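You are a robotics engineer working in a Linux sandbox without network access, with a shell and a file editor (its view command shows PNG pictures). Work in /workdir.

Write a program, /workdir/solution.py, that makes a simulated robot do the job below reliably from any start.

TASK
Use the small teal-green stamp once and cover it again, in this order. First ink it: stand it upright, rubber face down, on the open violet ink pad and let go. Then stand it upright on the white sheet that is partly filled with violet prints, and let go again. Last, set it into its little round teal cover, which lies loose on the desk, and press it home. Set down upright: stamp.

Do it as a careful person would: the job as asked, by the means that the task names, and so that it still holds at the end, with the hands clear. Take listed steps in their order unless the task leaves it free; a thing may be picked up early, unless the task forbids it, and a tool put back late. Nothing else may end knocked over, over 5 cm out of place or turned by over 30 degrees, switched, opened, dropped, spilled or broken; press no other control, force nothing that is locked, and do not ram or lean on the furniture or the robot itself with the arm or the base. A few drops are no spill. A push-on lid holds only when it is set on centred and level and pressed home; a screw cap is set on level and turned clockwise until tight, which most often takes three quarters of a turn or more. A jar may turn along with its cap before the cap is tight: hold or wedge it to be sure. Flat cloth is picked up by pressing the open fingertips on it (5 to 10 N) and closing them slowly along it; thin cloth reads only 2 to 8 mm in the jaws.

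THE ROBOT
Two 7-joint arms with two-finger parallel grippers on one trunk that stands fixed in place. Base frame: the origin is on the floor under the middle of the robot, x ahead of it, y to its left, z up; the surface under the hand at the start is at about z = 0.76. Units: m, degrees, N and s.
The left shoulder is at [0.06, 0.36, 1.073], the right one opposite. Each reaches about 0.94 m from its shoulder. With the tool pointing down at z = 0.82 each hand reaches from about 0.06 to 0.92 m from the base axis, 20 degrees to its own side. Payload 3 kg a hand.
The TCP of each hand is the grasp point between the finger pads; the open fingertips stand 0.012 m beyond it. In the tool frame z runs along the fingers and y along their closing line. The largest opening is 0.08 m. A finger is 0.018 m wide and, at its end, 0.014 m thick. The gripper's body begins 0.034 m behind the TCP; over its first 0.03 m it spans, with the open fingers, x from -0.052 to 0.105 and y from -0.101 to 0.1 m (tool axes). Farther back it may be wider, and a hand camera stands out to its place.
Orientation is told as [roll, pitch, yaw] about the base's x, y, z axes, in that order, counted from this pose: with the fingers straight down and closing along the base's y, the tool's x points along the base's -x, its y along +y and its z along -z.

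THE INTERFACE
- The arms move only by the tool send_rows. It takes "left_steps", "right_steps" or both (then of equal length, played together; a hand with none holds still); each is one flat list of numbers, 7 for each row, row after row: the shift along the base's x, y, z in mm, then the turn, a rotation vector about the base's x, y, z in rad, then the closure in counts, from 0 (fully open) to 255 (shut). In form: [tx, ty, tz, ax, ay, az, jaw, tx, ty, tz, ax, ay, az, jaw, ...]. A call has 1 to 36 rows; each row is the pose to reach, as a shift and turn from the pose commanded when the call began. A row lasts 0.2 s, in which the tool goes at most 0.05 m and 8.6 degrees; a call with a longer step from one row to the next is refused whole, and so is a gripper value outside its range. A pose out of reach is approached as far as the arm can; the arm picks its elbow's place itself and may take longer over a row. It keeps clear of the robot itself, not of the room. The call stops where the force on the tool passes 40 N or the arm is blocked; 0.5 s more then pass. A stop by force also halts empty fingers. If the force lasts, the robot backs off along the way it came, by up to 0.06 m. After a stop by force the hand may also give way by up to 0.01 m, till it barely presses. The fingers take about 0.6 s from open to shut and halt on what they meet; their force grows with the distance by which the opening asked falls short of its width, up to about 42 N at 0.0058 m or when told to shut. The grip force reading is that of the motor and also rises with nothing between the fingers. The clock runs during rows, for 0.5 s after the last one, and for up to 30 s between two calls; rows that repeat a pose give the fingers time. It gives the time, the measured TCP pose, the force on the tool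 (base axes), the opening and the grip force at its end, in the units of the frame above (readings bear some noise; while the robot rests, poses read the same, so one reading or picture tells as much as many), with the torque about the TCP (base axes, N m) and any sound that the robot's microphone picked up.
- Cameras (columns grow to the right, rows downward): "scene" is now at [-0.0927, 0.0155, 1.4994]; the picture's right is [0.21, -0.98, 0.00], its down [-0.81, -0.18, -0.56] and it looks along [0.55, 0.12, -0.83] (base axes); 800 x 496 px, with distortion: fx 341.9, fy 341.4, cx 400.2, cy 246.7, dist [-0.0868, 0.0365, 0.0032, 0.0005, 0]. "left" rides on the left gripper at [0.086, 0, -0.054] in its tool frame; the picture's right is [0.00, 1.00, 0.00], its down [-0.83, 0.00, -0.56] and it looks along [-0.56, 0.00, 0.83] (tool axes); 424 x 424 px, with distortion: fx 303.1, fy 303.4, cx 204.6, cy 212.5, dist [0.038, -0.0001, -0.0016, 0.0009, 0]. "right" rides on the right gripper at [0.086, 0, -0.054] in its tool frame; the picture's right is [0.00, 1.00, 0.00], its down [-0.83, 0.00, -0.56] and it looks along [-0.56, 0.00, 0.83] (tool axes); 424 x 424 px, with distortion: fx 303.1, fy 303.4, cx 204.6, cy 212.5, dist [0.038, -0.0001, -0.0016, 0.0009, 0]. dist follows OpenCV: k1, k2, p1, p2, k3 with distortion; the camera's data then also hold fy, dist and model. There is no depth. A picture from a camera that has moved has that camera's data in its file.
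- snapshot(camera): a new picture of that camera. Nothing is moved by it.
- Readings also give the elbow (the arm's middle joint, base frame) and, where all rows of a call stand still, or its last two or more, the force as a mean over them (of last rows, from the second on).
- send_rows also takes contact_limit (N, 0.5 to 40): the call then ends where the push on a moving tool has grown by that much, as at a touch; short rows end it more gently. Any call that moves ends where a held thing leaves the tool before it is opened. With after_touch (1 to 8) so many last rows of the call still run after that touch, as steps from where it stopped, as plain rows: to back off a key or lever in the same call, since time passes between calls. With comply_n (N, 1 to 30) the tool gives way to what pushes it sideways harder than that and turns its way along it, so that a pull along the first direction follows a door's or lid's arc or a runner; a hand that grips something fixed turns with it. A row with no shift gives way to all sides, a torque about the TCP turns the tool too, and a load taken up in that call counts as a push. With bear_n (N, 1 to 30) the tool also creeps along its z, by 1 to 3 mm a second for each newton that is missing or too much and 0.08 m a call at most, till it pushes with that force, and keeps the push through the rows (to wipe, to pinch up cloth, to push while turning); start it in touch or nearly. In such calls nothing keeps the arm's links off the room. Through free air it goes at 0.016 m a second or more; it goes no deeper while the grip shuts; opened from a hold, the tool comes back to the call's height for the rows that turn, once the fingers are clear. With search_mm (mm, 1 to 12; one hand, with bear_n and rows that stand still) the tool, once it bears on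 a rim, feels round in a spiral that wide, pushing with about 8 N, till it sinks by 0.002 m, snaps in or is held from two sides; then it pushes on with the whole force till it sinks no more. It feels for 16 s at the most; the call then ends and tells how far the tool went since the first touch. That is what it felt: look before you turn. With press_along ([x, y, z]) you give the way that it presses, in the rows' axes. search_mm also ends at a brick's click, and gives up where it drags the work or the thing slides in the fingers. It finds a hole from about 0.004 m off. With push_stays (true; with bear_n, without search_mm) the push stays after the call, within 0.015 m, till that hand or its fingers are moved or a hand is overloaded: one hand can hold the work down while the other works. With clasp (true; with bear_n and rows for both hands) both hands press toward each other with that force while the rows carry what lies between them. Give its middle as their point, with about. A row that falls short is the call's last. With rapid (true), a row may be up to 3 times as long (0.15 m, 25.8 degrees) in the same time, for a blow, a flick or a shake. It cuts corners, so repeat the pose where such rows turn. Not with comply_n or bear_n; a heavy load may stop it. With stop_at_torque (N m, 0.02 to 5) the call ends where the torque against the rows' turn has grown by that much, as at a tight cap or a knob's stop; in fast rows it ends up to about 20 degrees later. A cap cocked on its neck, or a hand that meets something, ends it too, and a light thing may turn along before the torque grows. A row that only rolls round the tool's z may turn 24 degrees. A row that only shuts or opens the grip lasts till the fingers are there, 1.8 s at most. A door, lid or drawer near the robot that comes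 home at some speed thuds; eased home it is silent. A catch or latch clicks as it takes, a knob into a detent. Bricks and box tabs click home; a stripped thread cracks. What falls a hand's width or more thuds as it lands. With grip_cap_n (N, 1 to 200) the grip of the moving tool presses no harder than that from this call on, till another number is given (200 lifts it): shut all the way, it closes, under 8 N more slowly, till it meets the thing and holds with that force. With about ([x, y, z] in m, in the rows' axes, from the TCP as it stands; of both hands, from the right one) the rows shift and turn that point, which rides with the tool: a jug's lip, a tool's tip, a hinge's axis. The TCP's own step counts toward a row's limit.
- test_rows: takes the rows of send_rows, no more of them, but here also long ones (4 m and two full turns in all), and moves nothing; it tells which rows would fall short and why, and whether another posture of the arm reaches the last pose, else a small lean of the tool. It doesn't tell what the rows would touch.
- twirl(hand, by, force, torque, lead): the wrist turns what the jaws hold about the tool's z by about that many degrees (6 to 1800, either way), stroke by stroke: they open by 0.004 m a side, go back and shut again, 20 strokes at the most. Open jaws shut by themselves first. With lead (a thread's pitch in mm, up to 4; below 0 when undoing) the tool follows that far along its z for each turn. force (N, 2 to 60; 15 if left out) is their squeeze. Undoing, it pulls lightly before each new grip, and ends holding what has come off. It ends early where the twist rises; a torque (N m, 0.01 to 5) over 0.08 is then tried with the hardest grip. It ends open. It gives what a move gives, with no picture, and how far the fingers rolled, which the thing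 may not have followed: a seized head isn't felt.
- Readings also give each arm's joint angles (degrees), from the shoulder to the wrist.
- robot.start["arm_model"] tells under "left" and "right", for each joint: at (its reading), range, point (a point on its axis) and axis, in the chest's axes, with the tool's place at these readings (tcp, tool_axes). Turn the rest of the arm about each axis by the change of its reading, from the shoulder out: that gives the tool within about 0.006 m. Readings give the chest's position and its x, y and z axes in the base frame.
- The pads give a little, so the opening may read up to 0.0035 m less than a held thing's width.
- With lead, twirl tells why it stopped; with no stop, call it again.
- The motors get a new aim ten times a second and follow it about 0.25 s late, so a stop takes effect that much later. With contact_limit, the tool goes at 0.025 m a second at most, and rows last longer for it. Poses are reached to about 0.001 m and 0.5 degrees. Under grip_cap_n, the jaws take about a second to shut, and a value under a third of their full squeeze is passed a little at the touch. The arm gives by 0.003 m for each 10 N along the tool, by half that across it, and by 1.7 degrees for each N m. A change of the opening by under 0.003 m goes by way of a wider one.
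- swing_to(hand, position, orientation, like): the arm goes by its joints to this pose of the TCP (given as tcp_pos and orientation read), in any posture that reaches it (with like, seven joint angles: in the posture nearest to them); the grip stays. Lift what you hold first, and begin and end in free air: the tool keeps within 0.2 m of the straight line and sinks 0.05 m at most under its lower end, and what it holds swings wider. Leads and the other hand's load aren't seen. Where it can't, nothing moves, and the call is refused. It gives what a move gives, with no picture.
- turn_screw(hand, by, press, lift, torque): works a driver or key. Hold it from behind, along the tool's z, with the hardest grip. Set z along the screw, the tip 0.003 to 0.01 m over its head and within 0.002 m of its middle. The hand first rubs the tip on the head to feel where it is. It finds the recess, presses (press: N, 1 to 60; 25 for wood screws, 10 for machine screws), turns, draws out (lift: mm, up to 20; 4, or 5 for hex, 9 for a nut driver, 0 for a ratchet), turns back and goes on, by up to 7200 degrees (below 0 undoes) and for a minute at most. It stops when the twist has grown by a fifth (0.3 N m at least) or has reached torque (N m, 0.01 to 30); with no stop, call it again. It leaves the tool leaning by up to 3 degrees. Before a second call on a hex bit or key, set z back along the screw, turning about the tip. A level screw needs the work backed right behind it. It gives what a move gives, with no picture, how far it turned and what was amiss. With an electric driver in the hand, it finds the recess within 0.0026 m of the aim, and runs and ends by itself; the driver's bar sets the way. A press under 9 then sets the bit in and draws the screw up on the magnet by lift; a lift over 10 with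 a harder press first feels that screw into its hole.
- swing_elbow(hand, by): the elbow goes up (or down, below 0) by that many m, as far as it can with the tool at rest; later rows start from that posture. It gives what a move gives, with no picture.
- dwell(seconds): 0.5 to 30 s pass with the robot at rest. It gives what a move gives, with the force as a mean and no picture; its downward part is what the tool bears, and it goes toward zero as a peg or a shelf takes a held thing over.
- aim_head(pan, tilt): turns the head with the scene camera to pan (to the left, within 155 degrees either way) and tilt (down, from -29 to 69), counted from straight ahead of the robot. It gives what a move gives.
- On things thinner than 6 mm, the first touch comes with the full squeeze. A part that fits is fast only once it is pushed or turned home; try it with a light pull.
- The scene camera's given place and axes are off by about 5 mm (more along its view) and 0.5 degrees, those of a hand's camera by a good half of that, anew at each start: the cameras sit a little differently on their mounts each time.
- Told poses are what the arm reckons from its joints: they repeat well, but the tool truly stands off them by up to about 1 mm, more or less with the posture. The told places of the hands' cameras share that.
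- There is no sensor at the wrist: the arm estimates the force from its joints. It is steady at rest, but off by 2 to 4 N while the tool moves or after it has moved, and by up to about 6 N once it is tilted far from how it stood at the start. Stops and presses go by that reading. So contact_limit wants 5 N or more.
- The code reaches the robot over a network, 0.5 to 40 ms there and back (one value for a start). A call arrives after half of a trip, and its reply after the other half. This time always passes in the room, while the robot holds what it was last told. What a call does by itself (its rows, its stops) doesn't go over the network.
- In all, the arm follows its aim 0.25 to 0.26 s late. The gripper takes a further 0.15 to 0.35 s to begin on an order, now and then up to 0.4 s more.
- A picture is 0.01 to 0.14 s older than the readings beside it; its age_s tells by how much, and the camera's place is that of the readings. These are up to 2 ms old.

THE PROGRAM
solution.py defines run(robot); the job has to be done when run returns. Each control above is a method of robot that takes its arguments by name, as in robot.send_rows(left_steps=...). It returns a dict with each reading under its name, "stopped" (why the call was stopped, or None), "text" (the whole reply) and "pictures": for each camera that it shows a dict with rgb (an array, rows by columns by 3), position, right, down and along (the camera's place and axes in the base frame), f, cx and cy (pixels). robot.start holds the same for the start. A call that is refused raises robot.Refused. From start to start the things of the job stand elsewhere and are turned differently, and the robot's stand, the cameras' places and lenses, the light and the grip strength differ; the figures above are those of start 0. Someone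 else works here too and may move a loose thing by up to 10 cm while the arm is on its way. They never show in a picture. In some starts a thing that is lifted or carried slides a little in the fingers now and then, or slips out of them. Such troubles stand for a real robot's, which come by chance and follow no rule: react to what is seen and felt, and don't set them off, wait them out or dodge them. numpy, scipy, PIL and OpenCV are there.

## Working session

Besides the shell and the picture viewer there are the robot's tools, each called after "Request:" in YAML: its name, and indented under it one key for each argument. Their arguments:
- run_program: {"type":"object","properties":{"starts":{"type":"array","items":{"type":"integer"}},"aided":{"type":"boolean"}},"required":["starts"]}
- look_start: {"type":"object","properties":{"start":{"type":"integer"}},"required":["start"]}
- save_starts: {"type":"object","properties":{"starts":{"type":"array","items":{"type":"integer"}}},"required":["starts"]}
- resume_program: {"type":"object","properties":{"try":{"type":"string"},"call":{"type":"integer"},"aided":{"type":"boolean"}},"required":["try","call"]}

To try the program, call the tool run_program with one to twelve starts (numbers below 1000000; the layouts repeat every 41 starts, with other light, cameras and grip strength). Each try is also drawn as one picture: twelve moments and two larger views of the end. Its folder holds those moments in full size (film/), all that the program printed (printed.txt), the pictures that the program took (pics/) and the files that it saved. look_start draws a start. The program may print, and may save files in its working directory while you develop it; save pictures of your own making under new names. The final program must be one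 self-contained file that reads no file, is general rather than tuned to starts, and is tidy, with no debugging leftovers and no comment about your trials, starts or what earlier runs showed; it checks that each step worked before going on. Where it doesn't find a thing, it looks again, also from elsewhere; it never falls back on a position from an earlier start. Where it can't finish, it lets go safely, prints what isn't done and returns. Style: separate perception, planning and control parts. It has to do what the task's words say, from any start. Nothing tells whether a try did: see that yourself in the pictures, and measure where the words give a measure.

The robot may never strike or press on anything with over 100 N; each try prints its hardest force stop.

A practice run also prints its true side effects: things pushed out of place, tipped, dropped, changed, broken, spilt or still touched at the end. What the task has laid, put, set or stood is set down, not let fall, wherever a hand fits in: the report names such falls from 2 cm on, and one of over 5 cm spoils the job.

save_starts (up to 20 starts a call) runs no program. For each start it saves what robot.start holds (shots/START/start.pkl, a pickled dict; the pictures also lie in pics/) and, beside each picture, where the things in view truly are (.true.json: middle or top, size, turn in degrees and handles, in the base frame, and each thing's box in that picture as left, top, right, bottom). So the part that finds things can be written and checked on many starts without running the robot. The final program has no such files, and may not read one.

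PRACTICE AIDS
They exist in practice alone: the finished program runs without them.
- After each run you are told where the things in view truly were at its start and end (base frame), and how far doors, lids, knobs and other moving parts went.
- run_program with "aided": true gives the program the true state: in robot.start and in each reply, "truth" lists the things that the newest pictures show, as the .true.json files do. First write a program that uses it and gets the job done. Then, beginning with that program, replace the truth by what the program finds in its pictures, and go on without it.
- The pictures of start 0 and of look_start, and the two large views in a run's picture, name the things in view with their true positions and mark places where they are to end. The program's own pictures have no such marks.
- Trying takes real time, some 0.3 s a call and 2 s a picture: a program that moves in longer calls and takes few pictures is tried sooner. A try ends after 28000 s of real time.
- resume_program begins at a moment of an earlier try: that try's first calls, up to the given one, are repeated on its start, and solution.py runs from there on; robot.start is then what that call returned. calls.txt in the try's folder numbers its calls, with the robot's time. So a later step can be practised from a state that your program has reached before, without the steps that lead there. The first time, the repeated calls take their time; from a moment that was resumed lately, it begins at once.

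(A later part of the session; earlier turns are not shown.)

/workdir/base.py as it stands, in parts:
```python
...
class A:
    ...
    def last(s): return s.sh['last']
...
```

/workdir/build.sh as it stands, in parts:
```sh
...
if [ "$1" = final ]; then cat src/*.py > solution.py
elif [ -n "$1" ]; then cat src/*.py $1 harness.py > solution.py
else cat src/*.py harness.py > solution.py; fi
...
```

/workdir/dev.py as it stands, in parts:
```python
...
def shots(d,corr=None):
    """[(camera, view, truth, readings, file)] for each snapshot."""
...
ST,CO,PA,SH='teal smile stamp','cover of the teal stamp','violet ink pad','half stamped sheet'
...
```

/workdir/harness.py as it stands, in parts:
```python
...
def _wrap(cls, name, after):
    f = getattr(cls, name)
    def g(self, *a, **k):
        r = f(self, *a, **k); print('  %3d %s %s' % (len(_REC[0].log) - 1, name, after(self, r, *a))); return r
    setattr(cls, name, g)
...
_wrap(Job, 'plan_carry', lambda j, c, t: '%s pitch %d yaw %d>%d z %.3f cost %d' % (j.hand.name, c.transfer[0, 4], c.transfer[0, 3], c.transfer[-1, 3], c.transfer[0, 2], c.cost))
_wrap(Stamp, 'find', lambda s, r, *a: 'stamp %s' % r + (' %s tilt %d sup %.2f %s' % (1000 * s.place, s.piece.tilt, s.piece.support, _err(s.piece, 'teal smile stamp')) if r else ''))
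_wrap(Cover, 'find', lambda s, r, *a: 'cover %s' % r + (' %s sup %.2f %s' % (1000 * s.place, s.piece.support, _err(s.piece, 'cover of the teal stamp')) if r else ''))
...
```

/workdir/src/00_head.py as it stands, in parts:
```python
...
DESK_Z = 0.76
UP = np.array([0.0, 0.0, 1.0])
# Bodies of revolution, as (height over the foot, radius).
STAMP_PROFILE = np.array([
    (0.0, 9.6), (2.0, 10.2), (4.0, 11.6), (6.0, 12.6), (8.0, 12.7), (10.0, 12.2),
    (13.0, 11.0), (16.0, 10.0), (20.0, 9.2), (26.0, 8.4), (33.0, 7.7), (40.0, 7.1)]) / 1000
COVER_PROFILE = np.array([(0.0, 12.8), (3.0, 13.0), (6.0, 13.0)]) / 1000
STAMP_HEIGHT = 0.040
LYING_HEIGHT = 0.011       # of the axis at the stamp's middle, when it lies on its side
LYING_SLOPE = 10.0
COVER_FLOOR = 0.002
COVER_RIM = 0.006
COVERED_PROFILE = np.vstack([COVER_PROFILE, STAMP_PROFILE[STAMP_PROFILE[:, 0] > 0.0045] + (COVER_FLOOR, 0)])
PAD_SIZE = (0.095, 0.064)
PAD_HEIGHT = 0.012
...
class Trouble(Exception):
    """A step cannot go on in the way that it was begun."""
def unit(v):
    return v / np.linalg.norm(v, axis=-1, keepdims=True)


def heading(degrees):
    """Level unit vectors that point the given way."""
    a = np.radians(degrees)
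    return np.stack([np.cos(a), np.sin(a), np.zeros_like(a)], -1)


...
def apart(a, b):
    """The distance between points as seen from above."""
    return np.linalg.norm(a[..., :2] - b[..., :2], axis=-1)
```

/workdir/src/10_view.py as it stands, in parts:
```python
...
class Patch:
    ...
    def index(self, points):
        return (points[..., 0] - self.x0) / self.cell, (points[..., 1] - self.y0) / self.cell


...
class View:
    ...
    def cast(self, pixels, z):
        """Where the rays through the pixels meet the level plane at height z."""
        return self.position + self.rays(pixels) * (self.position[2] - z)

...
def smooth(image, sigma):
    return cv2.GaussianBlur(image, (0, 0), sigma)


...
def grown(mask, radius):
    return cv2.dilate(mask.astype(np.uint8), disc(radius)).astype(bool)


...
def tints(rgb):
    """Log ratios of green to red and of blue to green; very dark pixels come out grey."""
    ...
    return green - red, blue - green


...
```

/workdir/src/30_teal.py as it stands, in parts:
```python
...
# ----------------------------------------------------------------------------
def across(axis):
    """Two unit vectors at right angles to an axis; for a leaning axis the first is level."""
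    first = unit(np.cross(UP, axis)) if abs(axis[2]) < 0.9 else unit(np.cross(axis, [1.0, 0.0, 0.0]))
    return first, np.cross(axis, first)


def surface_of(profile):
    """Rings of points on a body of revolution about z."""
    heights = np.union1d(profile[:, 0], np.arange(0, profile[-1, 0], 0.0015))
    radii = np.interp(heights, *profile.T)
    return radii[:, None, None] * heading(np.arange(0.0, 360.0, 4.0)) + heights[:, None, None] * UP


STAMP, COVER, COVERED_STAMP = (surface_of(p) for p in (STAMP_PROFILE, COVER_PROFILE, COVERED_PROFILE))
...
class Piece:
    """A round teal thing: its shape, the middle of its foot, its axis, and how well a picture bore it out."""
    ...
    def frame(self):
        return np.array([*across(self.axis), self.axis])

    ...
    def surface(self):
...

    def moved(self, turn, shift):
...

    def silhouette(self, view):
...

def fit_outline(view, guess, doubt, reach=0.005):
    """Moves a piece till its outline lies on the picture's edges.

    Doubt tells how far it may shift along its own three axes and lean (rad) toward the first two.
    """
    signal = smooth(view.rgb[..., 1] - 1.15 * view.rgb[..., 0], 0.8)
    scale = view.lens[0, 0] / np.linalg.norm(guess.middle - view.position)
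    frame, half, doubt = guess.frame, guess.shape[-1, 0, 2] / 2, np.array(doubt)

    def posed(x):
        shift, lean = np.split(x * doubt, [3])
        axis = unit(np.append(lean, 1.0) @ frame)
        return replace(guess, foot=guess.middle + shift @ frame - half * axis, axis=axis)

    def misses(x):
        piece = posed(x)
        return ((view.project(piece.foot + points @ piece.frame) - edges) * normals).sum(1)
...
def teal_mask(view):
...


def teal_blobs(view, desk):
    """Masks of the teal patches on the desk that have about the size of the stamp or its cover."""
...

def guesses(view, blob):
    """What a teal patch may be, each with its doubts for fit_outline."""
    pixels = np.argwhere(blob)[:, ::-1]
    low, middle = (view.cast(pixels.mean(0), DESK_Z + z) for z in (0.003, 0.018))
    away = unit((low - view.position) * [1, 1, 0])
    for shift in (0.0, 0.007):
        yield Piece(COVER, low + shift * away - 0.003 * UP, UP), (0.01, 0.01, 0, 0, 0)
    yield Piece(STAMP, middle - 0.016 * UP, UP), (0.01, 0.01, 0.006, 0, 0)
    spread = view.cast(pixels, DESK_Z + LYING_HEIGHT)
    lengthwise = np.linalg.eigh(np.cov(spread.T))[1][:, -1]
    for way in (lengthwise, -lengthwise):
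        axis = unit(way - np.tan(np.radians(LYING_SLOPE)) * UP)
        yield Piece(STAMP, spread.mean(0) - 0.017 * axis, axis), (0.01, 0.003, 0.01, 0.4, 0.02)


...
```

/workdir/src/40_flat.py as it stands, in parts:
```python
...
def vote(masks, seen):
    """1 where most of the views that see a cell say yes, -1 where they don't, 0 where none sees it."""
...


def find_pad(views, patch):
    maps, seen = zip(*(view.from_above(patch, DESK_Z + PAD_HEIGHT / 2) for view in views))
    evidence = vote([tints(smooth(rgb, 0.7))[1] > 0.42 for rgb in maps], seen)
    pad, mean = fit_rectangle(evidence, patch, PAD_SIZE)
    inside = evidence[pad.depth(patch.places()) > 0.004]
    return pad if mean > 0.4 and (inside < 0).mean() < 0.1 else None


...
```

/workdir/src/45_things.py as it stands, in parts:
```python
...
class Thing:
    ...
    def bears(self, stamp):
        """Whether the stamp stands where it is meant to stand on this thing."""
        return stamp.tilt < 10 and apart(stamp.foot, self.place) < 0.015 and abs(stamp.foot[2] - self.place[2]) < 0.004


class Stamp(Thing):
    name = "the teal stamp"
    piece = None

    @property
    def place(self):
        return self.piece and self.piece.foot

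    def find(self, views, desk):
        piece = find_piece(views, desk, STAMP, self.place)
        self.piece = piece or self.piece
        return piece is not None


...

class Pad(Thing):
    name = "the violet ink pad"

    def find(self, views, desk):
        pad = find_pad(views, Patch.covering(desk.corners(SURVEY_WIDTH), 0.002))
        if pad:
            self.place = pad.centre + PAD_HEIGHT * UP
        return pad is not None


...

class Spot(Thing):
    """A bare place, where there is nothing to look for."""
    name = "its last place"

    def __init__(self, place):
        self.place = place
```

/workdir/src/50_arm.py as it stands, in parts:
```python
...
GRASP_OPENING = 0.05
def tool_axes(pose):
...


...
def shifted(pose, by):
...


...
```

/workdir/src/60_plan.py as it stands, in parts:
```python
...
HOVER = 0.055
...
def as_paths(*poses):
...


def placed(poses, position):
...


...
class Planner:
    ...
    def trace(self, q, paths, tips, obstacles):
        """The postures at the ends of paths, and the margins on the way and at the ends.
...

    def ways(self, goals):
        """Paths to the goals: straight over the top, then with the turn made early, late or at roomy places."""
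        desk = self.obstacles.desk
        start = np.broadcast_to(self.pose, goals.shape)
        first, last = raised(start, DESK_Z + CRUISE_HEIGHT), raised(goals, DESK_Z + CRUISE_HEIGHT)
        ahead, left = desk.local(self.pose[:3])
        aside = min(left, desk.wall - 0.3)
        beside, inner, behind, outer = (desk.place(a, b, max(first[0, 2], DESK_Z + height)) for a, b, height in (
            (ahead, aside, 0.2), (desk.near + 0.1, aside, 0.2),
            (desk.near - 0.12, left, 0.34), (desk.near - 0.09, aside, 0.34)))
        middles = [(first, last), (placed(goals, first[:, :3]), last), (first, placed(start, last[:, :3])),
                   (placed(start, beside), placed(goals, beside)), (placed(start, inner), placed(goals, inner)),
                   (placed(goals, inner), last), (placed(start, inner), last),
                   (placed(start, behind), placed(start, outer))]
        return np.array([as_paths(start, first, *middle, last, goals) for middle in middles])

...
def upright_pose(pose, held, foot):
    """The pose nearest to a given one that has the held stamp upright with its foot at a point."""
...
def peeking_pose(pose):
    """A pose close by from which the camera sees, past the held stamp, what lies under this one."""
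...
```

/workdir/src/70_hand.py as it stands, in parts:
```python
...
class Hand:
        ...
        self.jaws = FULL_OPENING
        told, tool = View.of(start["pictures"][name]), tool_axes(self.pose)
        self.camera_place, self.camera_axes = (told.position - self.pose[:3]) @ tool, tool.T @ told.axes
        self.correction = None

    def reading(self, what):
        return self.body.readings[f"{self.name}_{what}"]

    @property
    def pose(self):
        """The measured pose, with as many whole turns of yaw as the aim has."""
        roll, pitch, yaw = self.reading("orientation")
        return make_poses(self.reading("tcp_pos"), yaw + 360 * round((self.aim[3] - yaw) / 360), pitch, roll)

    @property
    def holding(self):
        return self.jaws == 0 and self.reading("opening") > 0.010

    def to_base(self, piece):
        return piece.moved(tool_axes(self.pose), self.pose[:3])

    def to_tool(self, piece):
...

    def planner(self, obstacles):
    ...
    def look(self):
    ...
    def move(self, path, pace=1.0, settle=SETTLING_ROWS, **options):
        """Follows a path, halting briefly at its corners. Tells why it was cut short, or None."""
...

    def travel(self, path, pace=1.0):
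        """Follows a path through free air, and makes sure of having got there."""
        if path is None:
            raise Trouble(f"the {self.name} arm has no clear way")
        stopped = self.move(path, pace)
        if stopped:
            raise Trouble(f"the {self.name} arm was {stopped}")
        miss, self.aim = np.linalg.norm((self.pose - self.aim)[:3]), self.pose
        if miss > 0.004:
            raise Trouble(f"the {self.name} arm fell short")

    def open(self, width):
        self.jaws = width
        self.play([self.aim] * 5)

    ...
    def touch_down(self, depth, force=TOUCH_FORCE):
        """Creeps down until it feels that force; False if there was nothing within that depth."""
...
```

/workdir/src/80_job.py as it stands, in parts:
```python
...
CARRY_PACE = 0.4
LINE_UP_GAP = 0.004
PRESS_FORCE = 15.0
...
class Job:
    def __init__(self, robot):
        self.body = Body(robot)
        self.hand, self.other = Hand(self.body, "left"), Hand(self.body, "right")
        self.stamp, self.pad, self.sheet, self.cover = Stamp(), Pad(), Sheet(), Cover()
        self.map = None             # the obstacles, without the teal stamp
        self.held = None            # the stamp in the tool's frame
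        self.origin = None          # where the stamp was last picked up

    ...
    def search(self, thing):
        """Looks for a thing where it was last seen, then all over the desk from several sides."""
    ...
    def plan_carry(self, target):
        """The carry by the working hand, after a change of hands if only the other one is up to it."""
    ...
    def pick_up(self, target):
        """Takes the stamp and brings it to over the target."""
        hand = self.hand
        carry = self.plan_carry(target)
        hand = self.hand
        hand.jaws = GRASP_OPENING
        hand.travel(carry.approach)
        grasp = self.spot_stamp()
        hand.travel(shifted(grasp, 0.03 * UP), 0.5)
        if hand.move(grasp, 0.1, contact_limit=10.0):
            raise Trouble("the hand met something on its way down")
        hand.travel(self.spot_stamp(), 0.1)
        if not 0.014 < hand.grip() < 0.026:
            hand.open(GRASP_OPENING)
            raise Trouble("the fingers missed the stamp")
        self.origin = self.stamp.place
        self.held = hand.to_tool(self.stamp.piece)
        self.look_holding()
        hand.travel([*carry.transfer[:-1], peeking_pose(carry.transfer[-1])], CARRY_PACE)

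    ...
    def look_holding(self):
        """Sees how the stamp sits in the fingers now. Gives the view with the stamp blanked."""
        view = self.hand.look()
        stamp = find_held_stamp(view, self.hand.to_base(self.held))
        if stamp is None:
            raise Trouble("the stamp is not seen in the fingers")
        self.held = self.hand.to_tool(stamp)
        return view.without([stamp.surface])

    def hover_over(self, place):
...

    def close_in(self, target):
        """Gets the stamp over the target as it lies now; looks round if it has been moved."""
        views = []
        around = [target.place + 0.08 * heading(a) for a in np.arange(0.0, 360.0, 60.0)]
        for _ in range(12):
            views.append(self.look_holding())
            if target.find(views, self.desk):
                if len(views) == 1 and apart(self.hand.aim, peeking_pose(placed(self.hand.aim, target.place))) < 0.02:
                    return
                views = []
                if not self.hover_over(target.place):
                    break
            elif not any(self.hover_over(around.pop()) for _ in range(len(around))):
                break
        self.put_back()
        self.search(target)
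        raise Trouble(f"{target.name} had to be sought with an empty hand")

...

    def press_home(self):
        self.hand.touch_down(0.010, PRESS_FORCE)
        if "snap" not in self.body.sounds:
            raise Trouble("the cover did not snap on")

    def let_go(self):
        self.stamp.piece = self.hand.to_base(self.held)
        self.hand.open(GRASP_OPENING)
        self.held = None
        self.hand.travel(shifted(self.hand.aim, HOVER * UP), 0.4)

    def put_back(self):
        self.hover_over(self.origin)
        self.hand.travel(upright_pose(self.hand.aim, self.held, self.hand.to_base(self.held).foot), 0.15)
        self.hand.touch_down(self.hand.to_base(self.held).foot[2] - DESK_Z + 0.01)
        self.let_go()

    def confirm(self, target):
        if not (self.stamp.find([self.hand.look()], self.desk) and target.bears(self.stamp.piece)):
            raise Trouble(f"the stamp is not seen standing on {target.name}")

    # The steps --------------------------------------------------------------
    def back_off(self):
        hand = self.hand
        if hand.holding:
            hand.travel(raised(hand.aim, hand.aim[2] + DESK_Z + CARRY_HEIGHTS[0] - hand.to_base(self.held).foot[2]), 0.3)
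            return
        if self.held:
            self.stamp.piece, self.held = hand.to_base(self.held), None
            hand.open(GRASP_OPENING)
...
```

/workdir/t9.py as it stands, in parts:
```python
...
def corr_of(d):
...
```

```bash
cd /workdir && python3 - <<'EOF'
def sub(f,a,b):
    s=open(f).read(); assert s.count(a)==1,(f,a,s.count(a)); open(f,'w').write(s.replace(a,b))
def between(f,a,b,new):
    s=open(f).read(); i=s.index(a); j=s.index(b,i) if b else len(s); open(f,'w').write(s[:i]+new+s[j:])
between('src/00_head.py','STAMP_PROFILE =','LYING_HEIGHT','''STAMP_PROFILE = np.array([
    (0.0, 8.6), (2.0, 9.9), (4.0, 12.1), (6.0, 12.7), (8.0, 12.75), (10.0, 12.1), (13.0, 11.0),
    (16.0, 10.2), (20.0, 9.3), (26.0, 8.4), (33.0, 7.5), (38.6, 7.0), (39.3, 6.6)]) / 1000
COVER_PROFILE = np.array([(0.0, 12.5), (2.9, 12.8), (5.7, 12.85)]) / 1000
''')
sub('src/00_head.py','STAMP_PROFILE[:, 0] > 0.0045','STAMP_PROFILE[:, 0] > 0.003')
f='src/30_teal.py'
between(f,'def across(axis)','def surface_of','''def frame_about(axis, other):
    """Three axes as rows: the first at right angles to both vectors, the last along axis."""
    first = unit(np.cross(axis, other))
    return np.array([first, np.cross(axis, first), axis])


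''')
sub(f,'return np.array([*across(self.axis), self.axis])','return frame_about(self.axis, np.eye(3)[np.argmin(np.abs(self.axis))])')
sub(f,'''    Doubt tells how far it may shift along its own three axes and lean (rad) toward the first two.
    """
    signal = smooth(view.rgb[..., 1] - 1.15 * view.rgb[..., 0], 0.8)
    scale = view.lens[0, 0] / np.linalg.norm(guess.middle - view.position)
    frame, half, doubt = guess.frame, guess.shape[-1, 0, 2] / 2, np.array(doubt)
''','''    Doubt tells how far it may shift sideways, in depth (a lying piece: in height) and along its
    axis, and how far it may lean (rad) in the first two of these directions.
    """
    red_weight = 1.15 if guess.shape is COVER else 1.6      # ink stains make the stamp dark rather than green
    signal = smooth(view.rgb[..., 1] - red_weight * view.rgb[..., 0], 0.8)
    sight = guess.middle - view.position
    scale = view.lens[0, 0] / np.linalg.norm(sight)
    frame = frame_about(guess.axis, UP if guess.tilt > 45 else sight)
    half, doubt = guess.shape[-1, 0, 2] / 2, np.array(doubt)
''')
between(f,'def guesses(',None,'''def violet(rgb):
    return tints(smooth(rgb, 0.7))[1] > 0.42


def guesses(view, blob):
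    """What a teal patch may be: the cover, the stamp standing on the desk or the pad, or the stamp lying."""
    pixels = np.argwhere(blob)[:, ::-1]
    low = view.cast(pixels.mean(0), DESK_Z + 0.003)
    away = unit((low - view.position) * [1, 1, 0])
    for shift in (0.0, 0.007):
        yield Piece(COVER, low + shift * away - 0.003 * UP, UP)
    for level in (DESK_Z, DESK_Z + PAD_HEIGHT):
        yield Piece(STAMP, view.cast(pixels.mean(0), level + 0.018) - 0.018 * UP, UP)
    spread = view.cast(pixels, DESK_Z + LYING_HEIGHT)
    lengthwise = np.linalg.eigh(np.cov(spread.T))[1][:, -1]
    for way in (lengthwise, -lengthwise):
        axis = unit(way - np.tan(np.radians(LYING_SLOPE)) * UP)
        yield Piece(STAMP, spread.mean(0) - 0.017 * axis, axis)


def fit_resting(view, guess):
    """Fits a piece that stands or lies on a level surface."""
    return fit_outline(view, guess, (0.01, 0.003, 0.01, 0.4, 0.02) if guess.lying else (0.01, 0.01, 0, 0, 0), 0.007)


def merit(view, piece, blob):
    """How well a piece explains a teal patch: edges met, no teal left over, and a stamp teal all over."""
    inside = piece.silhouette(view) & view.clear
    spill = (blob & ~grown(inside, 1)).sum() / blob.sum()
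    if piece.shape is COVER or not inside.any():
        return piece.support - 1.5 * spill
    bare = max(0.7 - blob[inside].mean(), 0)
    on_pad = violet(view.rgb)[grown(inside, 4) & ~grown(inside, 2)].mean() > 0.4
    wrong_level = not piece.lying and on_pad != (piece.foot[2] > DESK_Z + PAD_HEIGHT / 2)
    return piece.support - 1.5 * spill - bare - 0.15 * wrong_level


def find_pieces(view, desk):
    """Each stamp or cover that a view may show, with its lead over the other reading of that patch.

    A patch that is partly out of sight has no lead.
    """
    fringe = grown(np.pad(~view.clear, 1, constant_values=True), 3)[1:-1, 1:-1]
    for blob in teal_blobs(view, desk):
        fits = [fit_resting(view, guess) for guess in guesses(view, blob)]
        merits = np.array([merit(view, fit, blob) for fit in fits])
        is_cover = np.array([fit.shape is COVER for fit in fits])
        for own in (is_cover, ~is_cover):
            best = np.argmax(np.where(own, merits, -np.inf))
            if merits[best] > 0.5:
                lead = merits[best] - max(merits[~own].max(), 0.3)
                yield fits[best], min(lead, 0.0) if (blob & fringe).any() else lead


def find_piece(views, desk, shape):
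    """The clearest sighting of the stamp or the cover, or None."""
    sightings = [(piece, lead) for view in views for piece, lead in find_pieces(view, desk)
                 if piece.shape is shape and lead > 0.12]
    return max(sightings, key=lambda sighting: sighting[1])[0] if sightings else None


def follow_piece(view, piece):
    """A resting piece's exact place, if the view shows it about where it was; else None."""
    fit = fit_resting(view, piece)
    inside = fit.silhouette(view) & view.clear
    return fit if fit.support > 0.62 and teal_mask(view)[inside].mean() > 0.1 else None


def find_held_stamp(view, grasped):
    """The stamp between the fingers, or None. Since the grasp it may have slid along its axis and leant sideways."""
    fits = [fit_outline(view, replace(grasped, foot=grasped.foot - slide * grasped.axis),
                        (0.002, 0.0002, 0.005, 0.08, 0.007), 0.004) for slide in (0.0, 0.005, 0.010)]
    best = max(fits, key=lambda fit: fit.support)
    return best if best.support > 0.35 else None


''')
sub(f,'''    @property
    def frame(self):''','''    @property
    def lying(self):
        return self.tilt > 45

    @property
    def frame(self):''')
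sub(f,'UP if guess.tilt > 45 else sight','UP if guess.lying else sight')
sub(f,'def fit_outline(view, guess, doubt, reach=0.005)','def fit_outline(view, guess, doubt, reach)')
sub('src/40_flat.py','vote([tints(smooth(rgb, 0.7))[1] > 0.42 for rgb in maps], seen)','vote([violet(rgb) for rgb in maps], seen)')
f='src/45_things.py'
between(f,'class Stamp(Thing)','class Pad','''class TealThing(Thing):
    shape = None
    piece = None

    def find(self, views, desk):
        piece = (self.piece and follow_piece(views[-1], self.piece)) or find_piece(views, desk, self.shape)
        self.piece = piece or self.piece
        return piece is not None


class Stamp(TealThing):
    name = "the teal stamp"
    shape = STAMP

    @property
    def place(self):
        return self.piece and self.piece.foot


class Cover(TealThing):
    name = "the teal cover"
    shape = COVER

    @property
    def place(self):
        return self.piece and self.piece.foot + COVER_FLOOR * UP


''')
between(f,'class Spot(Thing)',None,'')
sub(f,'stamp.tilt < 10 and','not stamp.lying and')
sub('src/60_plan.py','''    def ways(self, goals):''','''    def is_clear(self, *poses):
        return self.trace(self.joints, as_paths(self.pose, *poses)[None], self.fingers, self.obstacles)[1][0] > 0

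    def ways(self, goals):''')
f='src/80_job.py'
sub(f,'''        self.held = None            # the stamp in the tool's frame
''','''        self.grasped = None         # the stamp in the tool's frame, as it was gripped
        self.held = None            # the same as it sits now
''')
sub(f,'''        if not self.stamp.find([self.hand.look()], self.desk) or apart(self.stamp.place, expected) > 0.012 \\
                or self.stamp.piece.tilt > 10:
''','''        if not self.stamp.find([self.hand.look()], self.desk) or apart(self.stamp.place, expected) > 0.012 \\
                or self.stamp.piece.lying:
''')
sub(f,'''        hand = self.hand
        carry = self.plan_carry(target)
''','''        carry = self.plan_carry(target)
''')
sub(f,'''        self.held = hand.to_tool(self.stamp.piece)
''','''        self.grasped = self.held = hand.to_tool(self.stamp.piece)
''')
sub(f,'self.hand.to_base(self.held))\n        if stamp is None','self.hand.to_base(self.grasped))\n        if stamp is None')
between(f,'    def close_in(','    def press_home','''    def look_round(self, target):
        """Looks for the target under the lifted stamp, and then from a ring of places round about."""
        ring = iter(target.place + 0.08 * heading(np.arange(0.0, 360.0, 60.0)))
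        views = [self.look_holding()]
        while not target.find(views, self.desk):
            if not any(self.hover_over(place) for place in ring):
                return False
            views.append(self.look_holding())
        return True

    def close_in(self, target):
        """Gets the stamp over the target as it lies now."""
        for _ in range(4):
            if not self.look_round(target):
                break
            if apart(self.hand.aim, peeking_pose(placed(self.hand.aim, target.place))) < 0.02:
                return
            if not self.hover_over(target.place):
                break
        self.put_back()
        self.search(target)
        raise Trouble(f"{target.name} had to be sought with an empty hand")

    def line_up(self, foot):
        """Holds the stamp upright with its foot at a point, making up for slides in the fingers."""
        hand = self.hand
        for _ in range(3):
            stamp = hand.to_base(self.held)
            if apart(stamp.foot, foot) < 0.0006 and abs(stamp.foot[2] - foot[2]) < 0.002:
                return
            pose = upright_pose(hand.aim, self.held, foot)
            if stamp.tilt < 2 or not hand.planner(self.map).is_clear(pose):
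                pose = shifted(hand.aim, foot - stamp.foot)
            hand.feel_to(pose)
            self.look_holding()

    def set_down(self, target):
        rim = COVER_RIM - COVER_FLOOR if target is self.cover else 0.0
        self.line_up(target.place + (rim + LINE_UP_GAP) * UP)
        if not self.hand.touch_down(rim + LINE_UP_GAP + 0.012):
            raise Trouble(f"{target.name} was not felt")
        self.look_holding()
        height = self.hand.to_base(self.held).foot[2] - target.place[2]
        if abs(height) > (0.0023 if target is self.cover else 0.006):
            raise Trouble(f"the stamp came to rest {1000 * height:.0f} mm over {target.name}")

''')
between(f,'    def let_go(','    # The steps','''    def let_go(self, level):
        foot = self.hand.to_base(self.held).foot
        self.stamp.piece = Piece(STAMP, np.append(foot[:2], level), UP)
        self.hand.open(GRASP_OPENING)
        self.held = None
        self.hand.travel(shifted(self.hand.aim, HOVER * UP), 0.4)

    def put_back(self):
        """Stands the stamp where it came from, or else right where it is."""
        self.hover_over(self.origin)
        self.hand.touch_down(self.hand.to_base(self.held).foot[2] - DESK_Z + 0.01)
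        self.let_go(self.origin[2])

    def confirm(self, target):
        if target is self.cover:
            self.stamp.piece = Piece(COVERED_STAMP, self.stamp.place - COVER_FLOOR * UP, UP)
        if not (self.stamp.find([self.hand.look()], self.desk) and target.bears(self.stamp.piece)):
            raise Trouble(f"the stamp is not seen standing on {target.name}")

''')
sub(f,'''                self.let_go()
''','''                self.let_go(target.place[2])
''')
sub(f,'''        if hand.move(grasp, 0.1, contact_limit=10.0):
            raise Trouble("the hand met something on its way down")
''','''        hand.feel_to(grasp)
''')
sub(f,'LINE_UP_GAP = 0.004','LINE_UP_GAP = 0.006')
sub('src/70_hand.py','''    def travel(self, path, pace=1.0):''','''    def travel(self, path, pace=1.0, **options):''')
sub('src/70_hand.py','stopped = self.move(path, pace)','stopped = self.move(path, pace, **options)')
sub('src/70_hand.py','''    def open(self, width):''','''    def feel_to(self, pose):
        """Goes slowly to a pose close to things, and stops at a touch."""
        self.travel(pose, 0.08, contact_limit=10.0)

    def open(self, width):''')
sub('harness.py',"_wrap(Stamp, 'find'","Stamp.find = Cover.find = TealThing.find\n_wrap(Stamp, 'find'")
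EOF
./build.sh && cat > t12.py <<'EOF'
from t9 import *
# in-hand fits on a recorded run, against the truth
d=sys.argv[1]; S=shots(d,corr_of(d)); g=None
for c,v,T,R,f in S:
    o=R[c+'_orientation']; tool=tool_axes([0,0,0,o[2],o[1],o[0]]); tcp=np.array(R[c+'_tcp_pos'])
    if R[c+'_opening']>0.03: 
        g=None; last=(v,T)
        continue
    if g is None:
        p=Piece(STAMP,np.array([*last[1][ST]['centre'][:2],last[1][ST]['foot_top_z'][0]]),UP); p=fit_resting(last[0],p); print('grasp',(p.middle-last[1][ST]['centre'])*1000,p.support)
        g=p.moved(tool.T,-tcp@tool)
    s=find_held_stamp(v,g.moved(tool,tcp))
    if s is None: print(f[-12:],None); continue
    h=s.moved(tool.T,-tcp@tool)
    print(f[-12:],(h.foot*1000).round(1),(h.axis[:2]*57.3).round(1),'%.2f'%s.support,'err',(((s.foot+0.02*s.axis)-T[ST]['centre'])@tool*1000).round(1),'tilt %.1f'%s.tilt,T[ST]['tilt'])
EOF
python3 t12.py runs/011_start0
```

```text
1587 solution.py
grasp [-0.351 -0.384 -0.35 ] 0.9380530973451328
036_left.png [ 1.5  0.2 27.9] [0.2 0.1] 0.91 err [ 0.4 -0.2 -0. ] tilt 0.0 0
040_left.png [ 1.   0.3 28.1] [ 0.7 -0.5] 0.90 err [-0.2  0.  -0. ] tilt 1.0 0
042_left.png [ 1.1  0.1 27.6] [0.6 0.3] 1.00 err [ 0.1 -0.1 -0.1] tilt 12.5 13
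047_left.png [ 1.2  0.  27.6] [0.4 0.5] 0.58 err [ 0.3  0.  -0.3] tilt 18.2 18
050_left.png [ 1.4 -0.1 27.6] [0.2 0.7] 0.54 err [-0.1 -0.2 -0.4] tilt 16.1 16
052_left.png [ 1.4 -0.1 27.6] [0.2 0.7] 0.54 err [ 0.2 -0.2 -0.3] tilt 16.8 16
054_left.png [ 1.3 -0.5 27.9] [0.4 1.7] 0.53 err [-0.3  0.4 -0.3] tilt 12.7 8
057_left.png [ 1.3 -0.5 28. ] [0.4 1.5] 0.53 err [-0.4  0.1 -0.3] tilt 12.6 8
grasp [ 0.827 -0.348 -0.35 ] 0.6936936936936937
074_left.png [-0.7  0.3 29.9] [-0.5 -0.4] 0.72 err [-0.6  0.2  0.3] tilt 0.8 0
077_left.png [-0.6  0.2 29.9] [-0.5 -0.2] 0.61 err [-1.2 -0.2  0.2] tilt 0.8 1
079_left.png [-1.1  0.2 30. ] [-0.   0.1] 0.70 err [-1.4  0.1  0.9] tilt 1.7 2
081_left.png [-0.7  0.5 29.8] [-0.5 -0.5] 0.82 err [-1.1  0.   0.5] tilt 2.9 2
084_left.png [-0.9  0.2 29.9] [-0.3 -0.1] 0.73 err [-1.5 -0.5  0.3] tilt 2.7 2
grasp [ 0.786 -0.361 -0.35 ] 0.7058823529411765
097_left.png [-0.6  0.1 29.9] [ 0. -0.] 0.76 err [-0.8  0.4  0.4] tilt 0.1 0
101_left.png [ 0.1  0.4 30. ] [-0.6 -0.8] 0.98 err [-0.3  0.   0.9] tilt 0.7 1
103_left.png [ 0.1  0.4 30.1] [-0.6 -0.5] 0.94 err [-0.6  0.3  0.1] tilt 1.3 1
105_left.png [ 0.1  0.5 30.1] [-0.6 -1.1] 0.96 err [-0.9 -0.   1. ] tilt 3.6 3
108_left.png [ 0.1  0.5 30. ] [-0.6 -1.4] 0.96 err [-0.7  0.1  0.5] tilt 7.6 7
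110_left.png [-0.   0.3 30.1] [-0.4 -0.4] 0.94 err [-0.3 -0.3  0.6] tilt 7.3 7
112_left.png [-0.3  0.3 30.1] [-0.1 -0.8] 0.88 err [-0.5 -0.3  0.2] tilt 7.1 7
116_left.png [ 0.1  0.6 30. ] [-0.5 -1.6] 0.92 err [-0.5 -0.7  0.5] tilt 14.2 13
119_left.png [ 0.1  0.5 30. ] [-0.5 -0.9] 0.96 err [-0.4 -0.5  0.3] tilt 14.5 14
122_left.png [ 0.2  0.4 30. ] [-0.7 -0.6] 0.90 err [-0.7 -0.3  0.4] tilt 15.0 14
126_left.png [ 0.2  0.4 30.1] [-0.7 -0.6] 0.92 err [-0.  -0.1  0.4] tilt 15.3 14
129_left.png [ 0.2  0.4 30. ] [-0.7 -0.7] 0.92 err [0.  0.3 1. ] tilt 15.4 15
132_left.png [ 0.2  0.4 30. ] [-0.7 -0.7] 0.94 err [ 0.1 -0.4  0.3] tilt 15.4 15
```

Request:
run_program:
  starts: [0,1,2,4]
  aided: true

```text
start 0: the program ran to its end; ended at 182 s after 103 calls; force stops 0; side effects: none; picture: runs/013_start0/film.png
truly, at the start (base frame, m): teal smile stamp middle [0.795, 0.075, 0.78], turned -137.0 degrees; violet ink pad middle [0.493, 0.129, 0.766], turned -41.0 degrees; half stamped sheet middle [0.623, -0.191, 0.76], its own corners [[0.463, -0.105, 0.76], [0.489, -0.314, 0.76], [0.784, -0.277, 0.76], [0.758, -0.069, 0.761]], 100% lying open; cover of the teal stamp middle [0.561, 0.018, 0.763], turned 39.0 degrees; pink wink stamp middle [0.638, -0.065, 0.782], turned -50.0 degrees; cream heart stamp middle [0.671, -0.059, 0.782], turned -100.0 degrees; cover of the pink stamp middle [0.638, -0.065, 0.763], turned -50.0 degrees; cover of the cream stamp middle [0.671, -0.059, 0.763], turned -100.0 degrees; lid of the violet ink pad middle [0.7, 0.2, 0.766], turned -90.0 degrees
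truly, at the end (base frame, m): teal smile stamp middle [0.562, 0.018, 0.782], turned -136.0 degrees; violet ink pad middle [0.494, 0.128, 0.766], turned -41.0 degrees; half stamped sheet middle [0.655, -0.184, 0.76], its own corners [[0.49, -0.107, 0.76], [0.528, -0.314, 0.76], [0.82, -0.26, 0.76], [0.782, -0.053, 0.761]], 100% lying open; cover of the teal stamp middle [0.562, 0.018, 0.763], turned 39.0 degrees; lid of the red ink pad middle [0.54, -0.73, 0.77], turned -86.0 degrees; red ink pad middle [0.54, -0.728, 0.766], turned -86.0 degrees; lid of the violet ink pad middle [0.7, 0.2, 0.766], turned -90.0 degrees
0.2 -0.2 -0.5] true tilt 0
   65 find stamp True [494.8 128.9 772. ] tilt 0 sup 0.64 err [ 0.8 -0.1 -0.4] true tilt 0
Done: ink the stamp.
   65 plan_carry left pitch 0 yaw -90>-90 z 0.816 cost 9
   67 find stamp True [494.7 128.9 772. ] tilt 0 sup 0.75 err [ 0.7 -0.1 -0.4] true tilt 0
   70 find stamp True [494.8 128.6 772. ] tilt 0 sup 0.73 err [ 0.8 -0.4 -0.4] true tilt 0
   73 look_holding foot [ 0.2  0.1 29.5] axis [0.1 0.2] sup 0.54 open 18.7 z 12.2 tilt 0.1 err [ 0.6 -0.4 -0.2] true tilt 0
   76 look_holding foot [ 0.8  0.2 29.4] axis [-0.5  0.2] sup 0.89 open 18.7 z 26.6 tilt 0.7 err [ 0.7 -0.  -0.7] true tilt 0
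   76 find sheet True [ 549.3 -210.1  760. ]
   78 look_holding foot [ 0.7  0.2 29.4] axis [-0.4  0.1] sup 0.83 open 18.7 z 6.2 tilt 0.6 err [ 0.5  0.1 -0.1] true tilt 0
   [79 send_rows] stopped in row 11 (left hand): the force on the tool changed by as much as was asked; the 
   79 touch_down True z 29.2 F [0.8, 1.9, -0.1]
   80 look_holding foot [ 0.5  0.  29.4] axis [-0.2  0.5] sup 0.85 open 18.7 z -0.2 tilt 0.8 err [-0.1 -0.3 -0.5] true tilt 0
   83 find stamp True [ 549.3 -210.2  760. ] tilt 0 sup 0.91 err [ 0.3 -0.2 -0.4] true tilt 0
Done: stamp the sheet.
   83 plan_carry left pitch 0 yaw -90>-90 z 0.816 cost 7
   85 find stamp True [ 549.3 -210.3  760. ] tilt 0 sup 0.93 err [ 0.3 -0.3 -0.4] true tilt 0
   88 find stamp True [ 549.6 -210.6  760. ] tilt 0 sup 0.87 err [ 0.6 -0.6 -0.4] true tilt 0
   91 look_holding foot [ 0.7  0.1 30.3] axis [-0.4  0.4] sup 0.87 open 18.5 z 0.0 tilt 0.6 err [ 0.  -1.2 -0.3] true tilt 0
   94 look_holding foot [ 0.9  0.1 30.6] axis [-0.5  0.2] sup 1.00 open 18.7 z 24.9 tilt 0.6 err [-0.1 -0.8 -1.5] true tilt 0
   94 find cover True [561.3  18.2 762. ] sup 1.00 err [ 0.3  0.2 -0.1] true tilt 0
   96 look_holding foot [ 0.7  0.1 30.3] axis [-0.4  0.4] sup 0.65 open 18.7 z 12.6 tilt 0.7 err [ 0.7 -0.1 -0.7] true tilt 0
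   [97 send_rows] heard: snap | stopped in row 15 (left hand): the force on the tool changed by as much as was asked; the 
   97 touch_down True z 31.9 F [0.9, 1.4, 1.9]
   98 look_holding foot [ 0.3  0.2 30.4] axis [-0.   0.2] sup 0.67 open 18.7 z 1.5 tilt 0.3 err [ 0.4 -0.7 -0.8] true tilt 0
   [99 send_rows] stopped in row 10 (left hand): the force on the tool changed by as much as was asked; the 
   99 touch_down True z 31.8 F [0.3, 1.2, 2.3]
  102 find stamp True [562.2  18.5 760. ] tilt 0 sup 0.96 err [ 0.2  0.5 -1.4] true tilt 0
Done: cover the stamp.
calls 104 pictures 41 cpu 25.6

start 1: the program ran to its end; ended at 142 s after 82 calls; force stops 0; side effects: none; picture: runs/013_start1/film.png
truly, at the start (base frame, m): teal smile stamp middle [0.63, 0.169, 0.78], turned 133.0 degrees; violet ink pad middle [0.599, 0.003, 0.766], turned -92.0 degrees; half stamped sheet middle [0.673, -0.191, 0.76], its own corners [[0.513, -0.105, 0.76], [0.539, -0.314, 0.76], [0.834, -0.277, 0.76], [0.808, -0.069, 0.761]], 100% lying open; cover of the teal stamp middle [0.685, 0.094, 0.763], turned 5.0 degrees; lid of the violet ink pad middle [0.75, 0.2, 0.766], turned -90.0 degrees; pink wink stamp middle [0.688, -0.065, 0.782], turned -50.0 degrees; cover of the pink stamp middle [0.688, -0.065, 0.763], turned -50.0 degrees; cream heart stamp middle [0.721, -0.059, 0.782], turned -100.0 degrees
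truly, at the end (base frame, m): teal smile stamp middle [0.687, 0.093, 0.782], turned 133.0 degrees; violet ink pad middle [0.599, 0.003, 0.766], turned -92.0 degrees; half stamped sheet middle [0.673, -0.191, 0.76], its own corners [[0.513, -0.105, 0.76], [0.539, -0.314, 0.76], [0.834, -0.277, 0.76], [0.808, -0.069, 0.761]], 100% lying open; cover of the teal stamp middle [0.687, 0.093, 0.763], turned 5.0 degrees; lid of the red ink pad middle [0.59, -0.73, 0.77], turned -86.0 degrees; red ink pad middle [0.59, -0.728, 0.766], turned -86.0 degrees
rr [-0.2 -1.1 -0.4] true tilt 0
   45 find stamp True [599.3   3.  772. ] tilt 0 sup 0.66 err [ 0.3 -2.  -0.4] true tilt 0
   48 look_holding foot [-0.   0.2 30.2] axis [ 0.2 -0. ] sup 0.53 open 18.7 z 11.9 tilt 0.3 err [ 0.8 -1.7 -0.5] true tilt 0
   51 look_holding foot [ 0.6 -0.3 30.1] axis [-0.4  0.9] sup 0.49 open 18.7 z 25.3 tilt 0.9 err [-0.  -1.5 -1.1] true tilt 0
   51 find sheet True [ 602. -211.  760.]
   53 look_holding foot [ 0.3 -0.1 31.4] axis [-0.   0.4] sup 0.65 open 18.7 z 5.1 tilt 0.3 err [ 0.2 -1.7 -2.3] true tilt 0
   [54 send_rows] stopped in row 12 (left hand): the force on the tool changed by as much as was asked; the 
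   54 touch_down True z 29.9 F [-0.3, -0.5, 0.7]
   55 look_holding foot [ 0.5 -0.1 31.4] axis [-0.3  0.5] sup 0.72 open 18.7 z -1.5 tilt 0.6 err [ 0.8 -1.  -1.8] true tilt 0
   58 find stamp True [ 601.2 -209.7  760. ] tilt 0 sup 0.93 err [ 0.2 -0.7 -0.4] true tilt 0
Done: stamp the sheet.
   58 plan_carry left pitch 0 yaw -60>-60 z 0.816 cost 9
   60 find stamp True [ 601.  -209.6  760. ] tilt 0 sup 0.98 err [-0.  -0.6 -0.4] true tilt 0
   63 find stamp True [ 600.8 -209.7  760. ] tilt 0 sup 0.80 err [-0.2 -0.7 -0.4] true tilt 0
   66 look_holding foot [ 0.3 -0.  29.6] axis [-0.8  0.4] sup 0.98 open 18.7 z 0.6 tilt 0.8 err [ 0.3 -0.   0.2] true tilt 0
   69 look_holding foot [-0.3  0.2 31.1] axis [-0.1 -0. ] sup 0.89 open 18.3 z 24.8 tilt 0.0 err [ 0.   0.3 -0.6] true tilt 1
   69 find cover True [685.   93.7 762. ] sup 1.00 err [ 0.  -0.3 -0.1] true tilt 0
   71 look_holding foot [-0.3  0.2 31. ] axis [-0.1 -0.1] sup 0.52 open 18.3 z 12.2 tilt 0.1 err [ 0.4  0.1 -0.2] true tilt 1
   73 look_holding foot [-0.3  0.2 31. ] axis [-0.1 -0.1] sup 0.48 open 18.3 z 11.4 tilt 0.1 err [-0.6  0.2  0. ] true tilt 1
   75 look_holding foot [-0.3  0.2 31. ] axis [-0.1 -0.1] sup 0.48 open 18.3 z 12.4 tilt 0.1 err [-0.1  0.5  0. ] true tilt 1
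   [76 send_rows] heard: snap | stopped in row 15 (left hand): the force on the tool changed by as much as was asked; the 
   76 touch_down True z 32.9 F [-0.3, -0.7, 1.9]
   77 look_holding foot [-0.3  0.5 30.8] axis [-0.1 -1.2] sup 0.60 open 18.3 z 2.1 tilt 1.1 err [-0.3 -0.4 -0.2] true tilt 1
   [78 send_rows] stopped in row 11 (left hand): the force on the tool changed by as much as was asked; the 
   78 touch_down True z 32.9 F [-1.9, -0.2, 1.1]
   81 find stamp True [686.6  93.1 760. ] tilt 0 sup 0.97 err [-0.4  0.1 -1.4] true tilt 0
Done: cover the stamp.
calls 83 pictures 33 cpu 18.5

start 2: the program ran to its end; ended at 128 s after 76 calls; force stops 0; side effects: none; picture: runs/013_start2/film.png
truly, at the start (base frame, m): teal smile stamp middle [0.522, 0.295, 0.78], turned 97.0 degrees; violet ink pad middle [0.486, 0.12, 0.766], turned 89.0 degrees; half stamped sheet middle [0.623, -0.091, 0.76], its own corners [[0.463, -0.005, 0.76], [0.489, -0.214, 0.76], [0.784, -0.177, 0.76], [0.758, 0.031, 0.761]], 100% lying open; cover of the teal stamp middle [0.819, 0.358, 0.763], turned 111.0 degrees; pink wink stamp middle [0.638, 0.035, 0.782], turned -50.0 degrees; lid of the violet ink pad middle [0.7, 0.3, 0.766], turned -90.0 degrees; cover of the pink stamp middle [0.638, 0.035, 0.763], turned -50.0 degrees; cream heart stamp middle [0.671, 0.041, 0.782], turned -100.0 degrees
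truly, at the end (base frame, m): teal smile stamp middle [0.482, 0.118, 0.792], turned 97.0 degrees; violet ink pad middle [0.486, 0.119, 0.766], turned 89.0 degrees; half stamped sheet middle [0.623, -0.091, 0.76], its own corners [[0.463, -0.005, 0.76], [0.489, -0.214, 0.76], [0.784, -0.177, 0.76], [0.758, 0.031, 0.761]], 100% lying open; cover of the teal stamp middle [0.819, 0.358, 0.763], turned 111.0 degrees; lid of the red ink pad middle [0.54, -0.63, 0.77], turned -86.0 degrees; red ink pad middle [0.54, -0.628, 0.766], turned -86.0 degrees; lid of the green ink pad middle [0.535, -0.75, 0.77], turned -93.0 degrees; pink wink stamp middle [0.638, 0.035, 0.782], turned -50.0 degrees; green ink pad middle [0.535, -0.748, 0.766], turned -93.0 degrees; lid of the violet ink pad middle [0.7, 0.3, 0.766], turned -90.0 degrees; cover of the pink stamp middle [0.638, 0.035, 0.763], turned -50.0 degrees; cream heart stamp middle [0.671, 0.041, 0.782], turned -100.0 degrees
k_holding foot [-0.1  0.2 30.1] axis [ 0.4 -0.1] sup 0.92 open 18.7 z 18.2 tilt 0.5 err [-0.4 -0.7 -0.1] true tilt 0
   35 look_holding foot [-0.2  0.  30.1] axis [0.4 0.3] sup 0.86 open 18.7 z 18.3 tilt 0.6 err [-0.5  0.  -0.1] true tilt 0
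   [36 send_rows] stopped in row 9 (left hand): the force on the tool changed by as much as was asked; the c
   36 touch_down True z 42.4 F [1.5, -0.3, 1.9]
   37 look_holding foot [-0.   0.7 30.1] axis [ 0.3 -0.6] sup 0.40 open 18.7 z 12.3 tilt 0.7 err [-0.4  0.3 -0.1] true tilt 0
   40 find stamp False
On the way to the violet ink pad: the stamp is not seen standing on the violet ink pad.
   43 find stamp True [481.6 118.1 769.3] tilt 100 sup 0.63 err [ 16.1 -10.  -26.3] true tilt 0
   43 plan_carry left pitch 0 yaw -30>-30 z 0.816 cost 42
   45 find stamp False
On the way to the violet ink pad: the stamp is not standing where it was.
   48 find stamp True [480.9 118.6 770.7] tilt 100 sup 0.62 err [ 15.3  -9.6 -24.9] true tilt 0
   48 plan_carry left pitch 0 yaw -30>-30 z 0.816 cost 3
   50 find stamp False
On the way to the violet ink pad: the stamp is not standing where it was.
   53 find stamp True [484.2 116.5 766.5] tilt 100 sup 0.55 err [ 19.  -11.1 -28.9] true tilt 0
   53 plan_carry left pitch 0 yaw -30>-30 z 0.816 cost 3
   55 find stamp False
On the way to the violet ink pad: the stamp is not standing where it was.
   58 find stamp True [481.4 118.1 770.1] tilt 100 sup 0.58 err [ 15.9 -10.  -25.5] true tilt 0
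   58 plan_carry left pitch 0 yaw -30>-30 z 0.816 cost 41
   60 find stamp False
On the way to the violet ink pad: the stamp is not standing where it was.
   63 find stamp True [489.  114.1 760. ] tilt 0 sup 0.75 err [  7.   -3.9 -12.4] true tilt 0
   63 plan_carry left pitch 0 yaw -30>-30 z 0.816 cost 4
   65 find stamp False
On the way to the violet ink pad: the stamp is not standing where it was.
   68 find stamp True [488.6 113.7 760. ] tilt 0 sup 0.64 err [  6.6  -4.3 -12.4] true tilt 0
   68 plan_carry left pitch 0 yaw -30>-30 z 0.816 cost 3
   70 find stamp False
On the way to the violet ink pad: the stamp is not standing where it was.
   73 find stamp True [481.3 118.3 769.6] tilt 100 sup 0.55 err [ 15.8  -9.8 -25.9] true tilt 0
   73 plan_carry left pitch 0 yaw -30>-30 z 0.816 cost 4
   75 find stamp False
On the way to the violet ink pad: the stamp is not standing where it was.
Gave up: 8 attempts failed. Not done: ink the stamp, stamp the sheet, cover the stamp.
calls 77 pictures 31 cpu 25.6

start 4: the program ran to its end; ended at 141 s after 84 calls; force stops 0; side effects: none; picture: runs/013_start4/film.png
truly, at the start (base frame, m): teal smile stamp middle [0.681, 0.254, 0.78], turned -93.0 degrees; violet ink pad middle [0.797, 0.135, 0.766], turned -143.0 degrees; half stamped sheet middle [0.723, -0.141, 0.76], its own corners [[0.563, -0.055, 0.76], [0.589, -0.264, 0.76], [0.884, -0.227, 0.76], [0.858, -0.019, 0.761]], 100% lying open; cover of the teal stamp middle [0.902, 0.107, 0.763], turned 124.0 degrees; pink wink stamp middle [0.738, -0.015, 0.782], turned -50.0 degrees; cream heart stamp middle [0.771, -0.009, 0.782], turned -100.0 degrees; cover of the pink stamp middle [0.738, -0.015, 0.763], turned -50.0 degrees; cover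 of the cream stamp middle [0.771, -0.009, 0.763], turned -100.0 degrees; lid of the violet ink pad middle [0.8, 0.25, 0.766], turned -90.0 degrees
truly, at the end (base frame, m): teal smile stamp middle [0.802, 0.131, 0.792], turned -93.0 degrees; violet ink pad middle [0.797, 0.134, 0.766], turned -143.0 degrees; half stamped sheet middle [0.723, -0.141, 0.76], its own corners [[0.563, -0.055, 0.76], [0.589, -0.264, 0.76], [0.884, -0.227, 0.76], [0.858, -0.019, 0.761]], 100% lying open; cover of the teal stamp middle [0.902, 0.107, 0.763], turned 124.0 degrees; lid of the red ink pad middle [0.64, -0.68, 0.77], turned -86.0 degrees; red ink pad middle [0.64, -0.678, 0.766], turned -86.0 degrees
7.9 tilt 0.5 err [-0.2  0.9 -0.4] true tilt 0
   35 look_holding foot [-0.1 -0.1 29.3] axis [0.1 0.1] sup 0.72 open 18.7 z 17.9 tilt 0.2 err [-0.1  1.2 -0.5] true tilt 0
   [36 send_rows] stopped in row 10 (left hand): the force on the tool changed by as much as was asked; the 
   36 touch_down True z 41.2 F [0.8, 0.7, 1.3]
   37 look_holding foot [-0.3  0.5 29.4] axis [ 0.3 -0.9] sup 0.58 open 18.5 z 11.8 tilt 1.1 err [ 0.2  1.1 -0.5] true tilt 0
   40 find stamp False
On the way to the violet ink pad: the stamp is not seen standing on the violet ink pad.
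   43 find stamp True [792.  135.2 773.3] tilt 100 sup 0.56 err [ 14.4  -3.7 -22.3] true tilt 0
   43 plan_carry left pitch 0 yaw -15>-15 z 0.816 cost 1
   45 find stamp True [795.  133.5 772. ] tilt 0 sup 0.56 err [-1.   0.5 -0.4] true tilt 0
   48 find stamp False
On the way to the violet ink pad: the stamp is not standing where it was.
   51 find stamp True [803.2 131.4 760. ] tilt 0 sup 0.70 err [  7.2  -1.6 -12.4] true tilt 0
   51 plan_carry left pitch 0 yaw -15>-15 z 0.816 cost 2
   53 find stamp True [794.9 133.5 772. ] tilt 0 sup 0.63 err [-1.1  0.5 -0.4] true tilt 0
   56 find stamp False
On the way to the violet ink pad: the stamp is not standing where it was.
   59 find stamp True [791.4 135.2 775.4] tilt 100 sup 0.56 err [ 13.8  -3.6 -20.3] true tilt 0
   59 plan_carry left pitch 0 yaw -15>-15 z 0.816 cost 1
   61 find stamp True [794.2 133.5 772. ] tilt 0 sup 0.57 err [-1.8  0.5 -0.4] true tilt 0
   64 find stamp True [794.1 133.5 772. ] tilt 0 sup 0.64 err [-1.9  0.5 -0.4] true tilt 0
   67 look_holding foot [-0.4  0.  30.1] axis [0.2 0.1] sup 0.36 open 18.5 z 12.0 tilt 0.0 err [-0.9  0.5 -0.3] true tilt 0
On the way to the violet ink pad: the stamp is not seen in the fingers.
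   71 look_holding foot [-0.3  0.1 30.1] axis [0.2 0.1] sup 0.36 open 18.5 z 25.9 tilt 0.0 err [-1.2  1.2 -0.4] true tilt 0
   71 find pad True [797.5 133.9 772. ]
On the way to the violet ink pad: the stamp is not seen in the fingers.
On the way to the violet ink pad: the stamp is not seen in the fingers.
On the way to the violet ink pad: the stamp is not seen in the fingers.
On the way to the violet ink pad: the stamp is not seen in the fingers.
Gave up: 8 attempts failed. Not done: ink the stamp, stamp the sheet, cover the stamp.
   [81 send_rows] stopped in row 20 (left hand): the force on the tool changed by as much as was asked; the 
   81 touch_down True z 42.2 F [0.0, 1.9, -0.5]
calls 85 pictures 33 cpu 22.5
```

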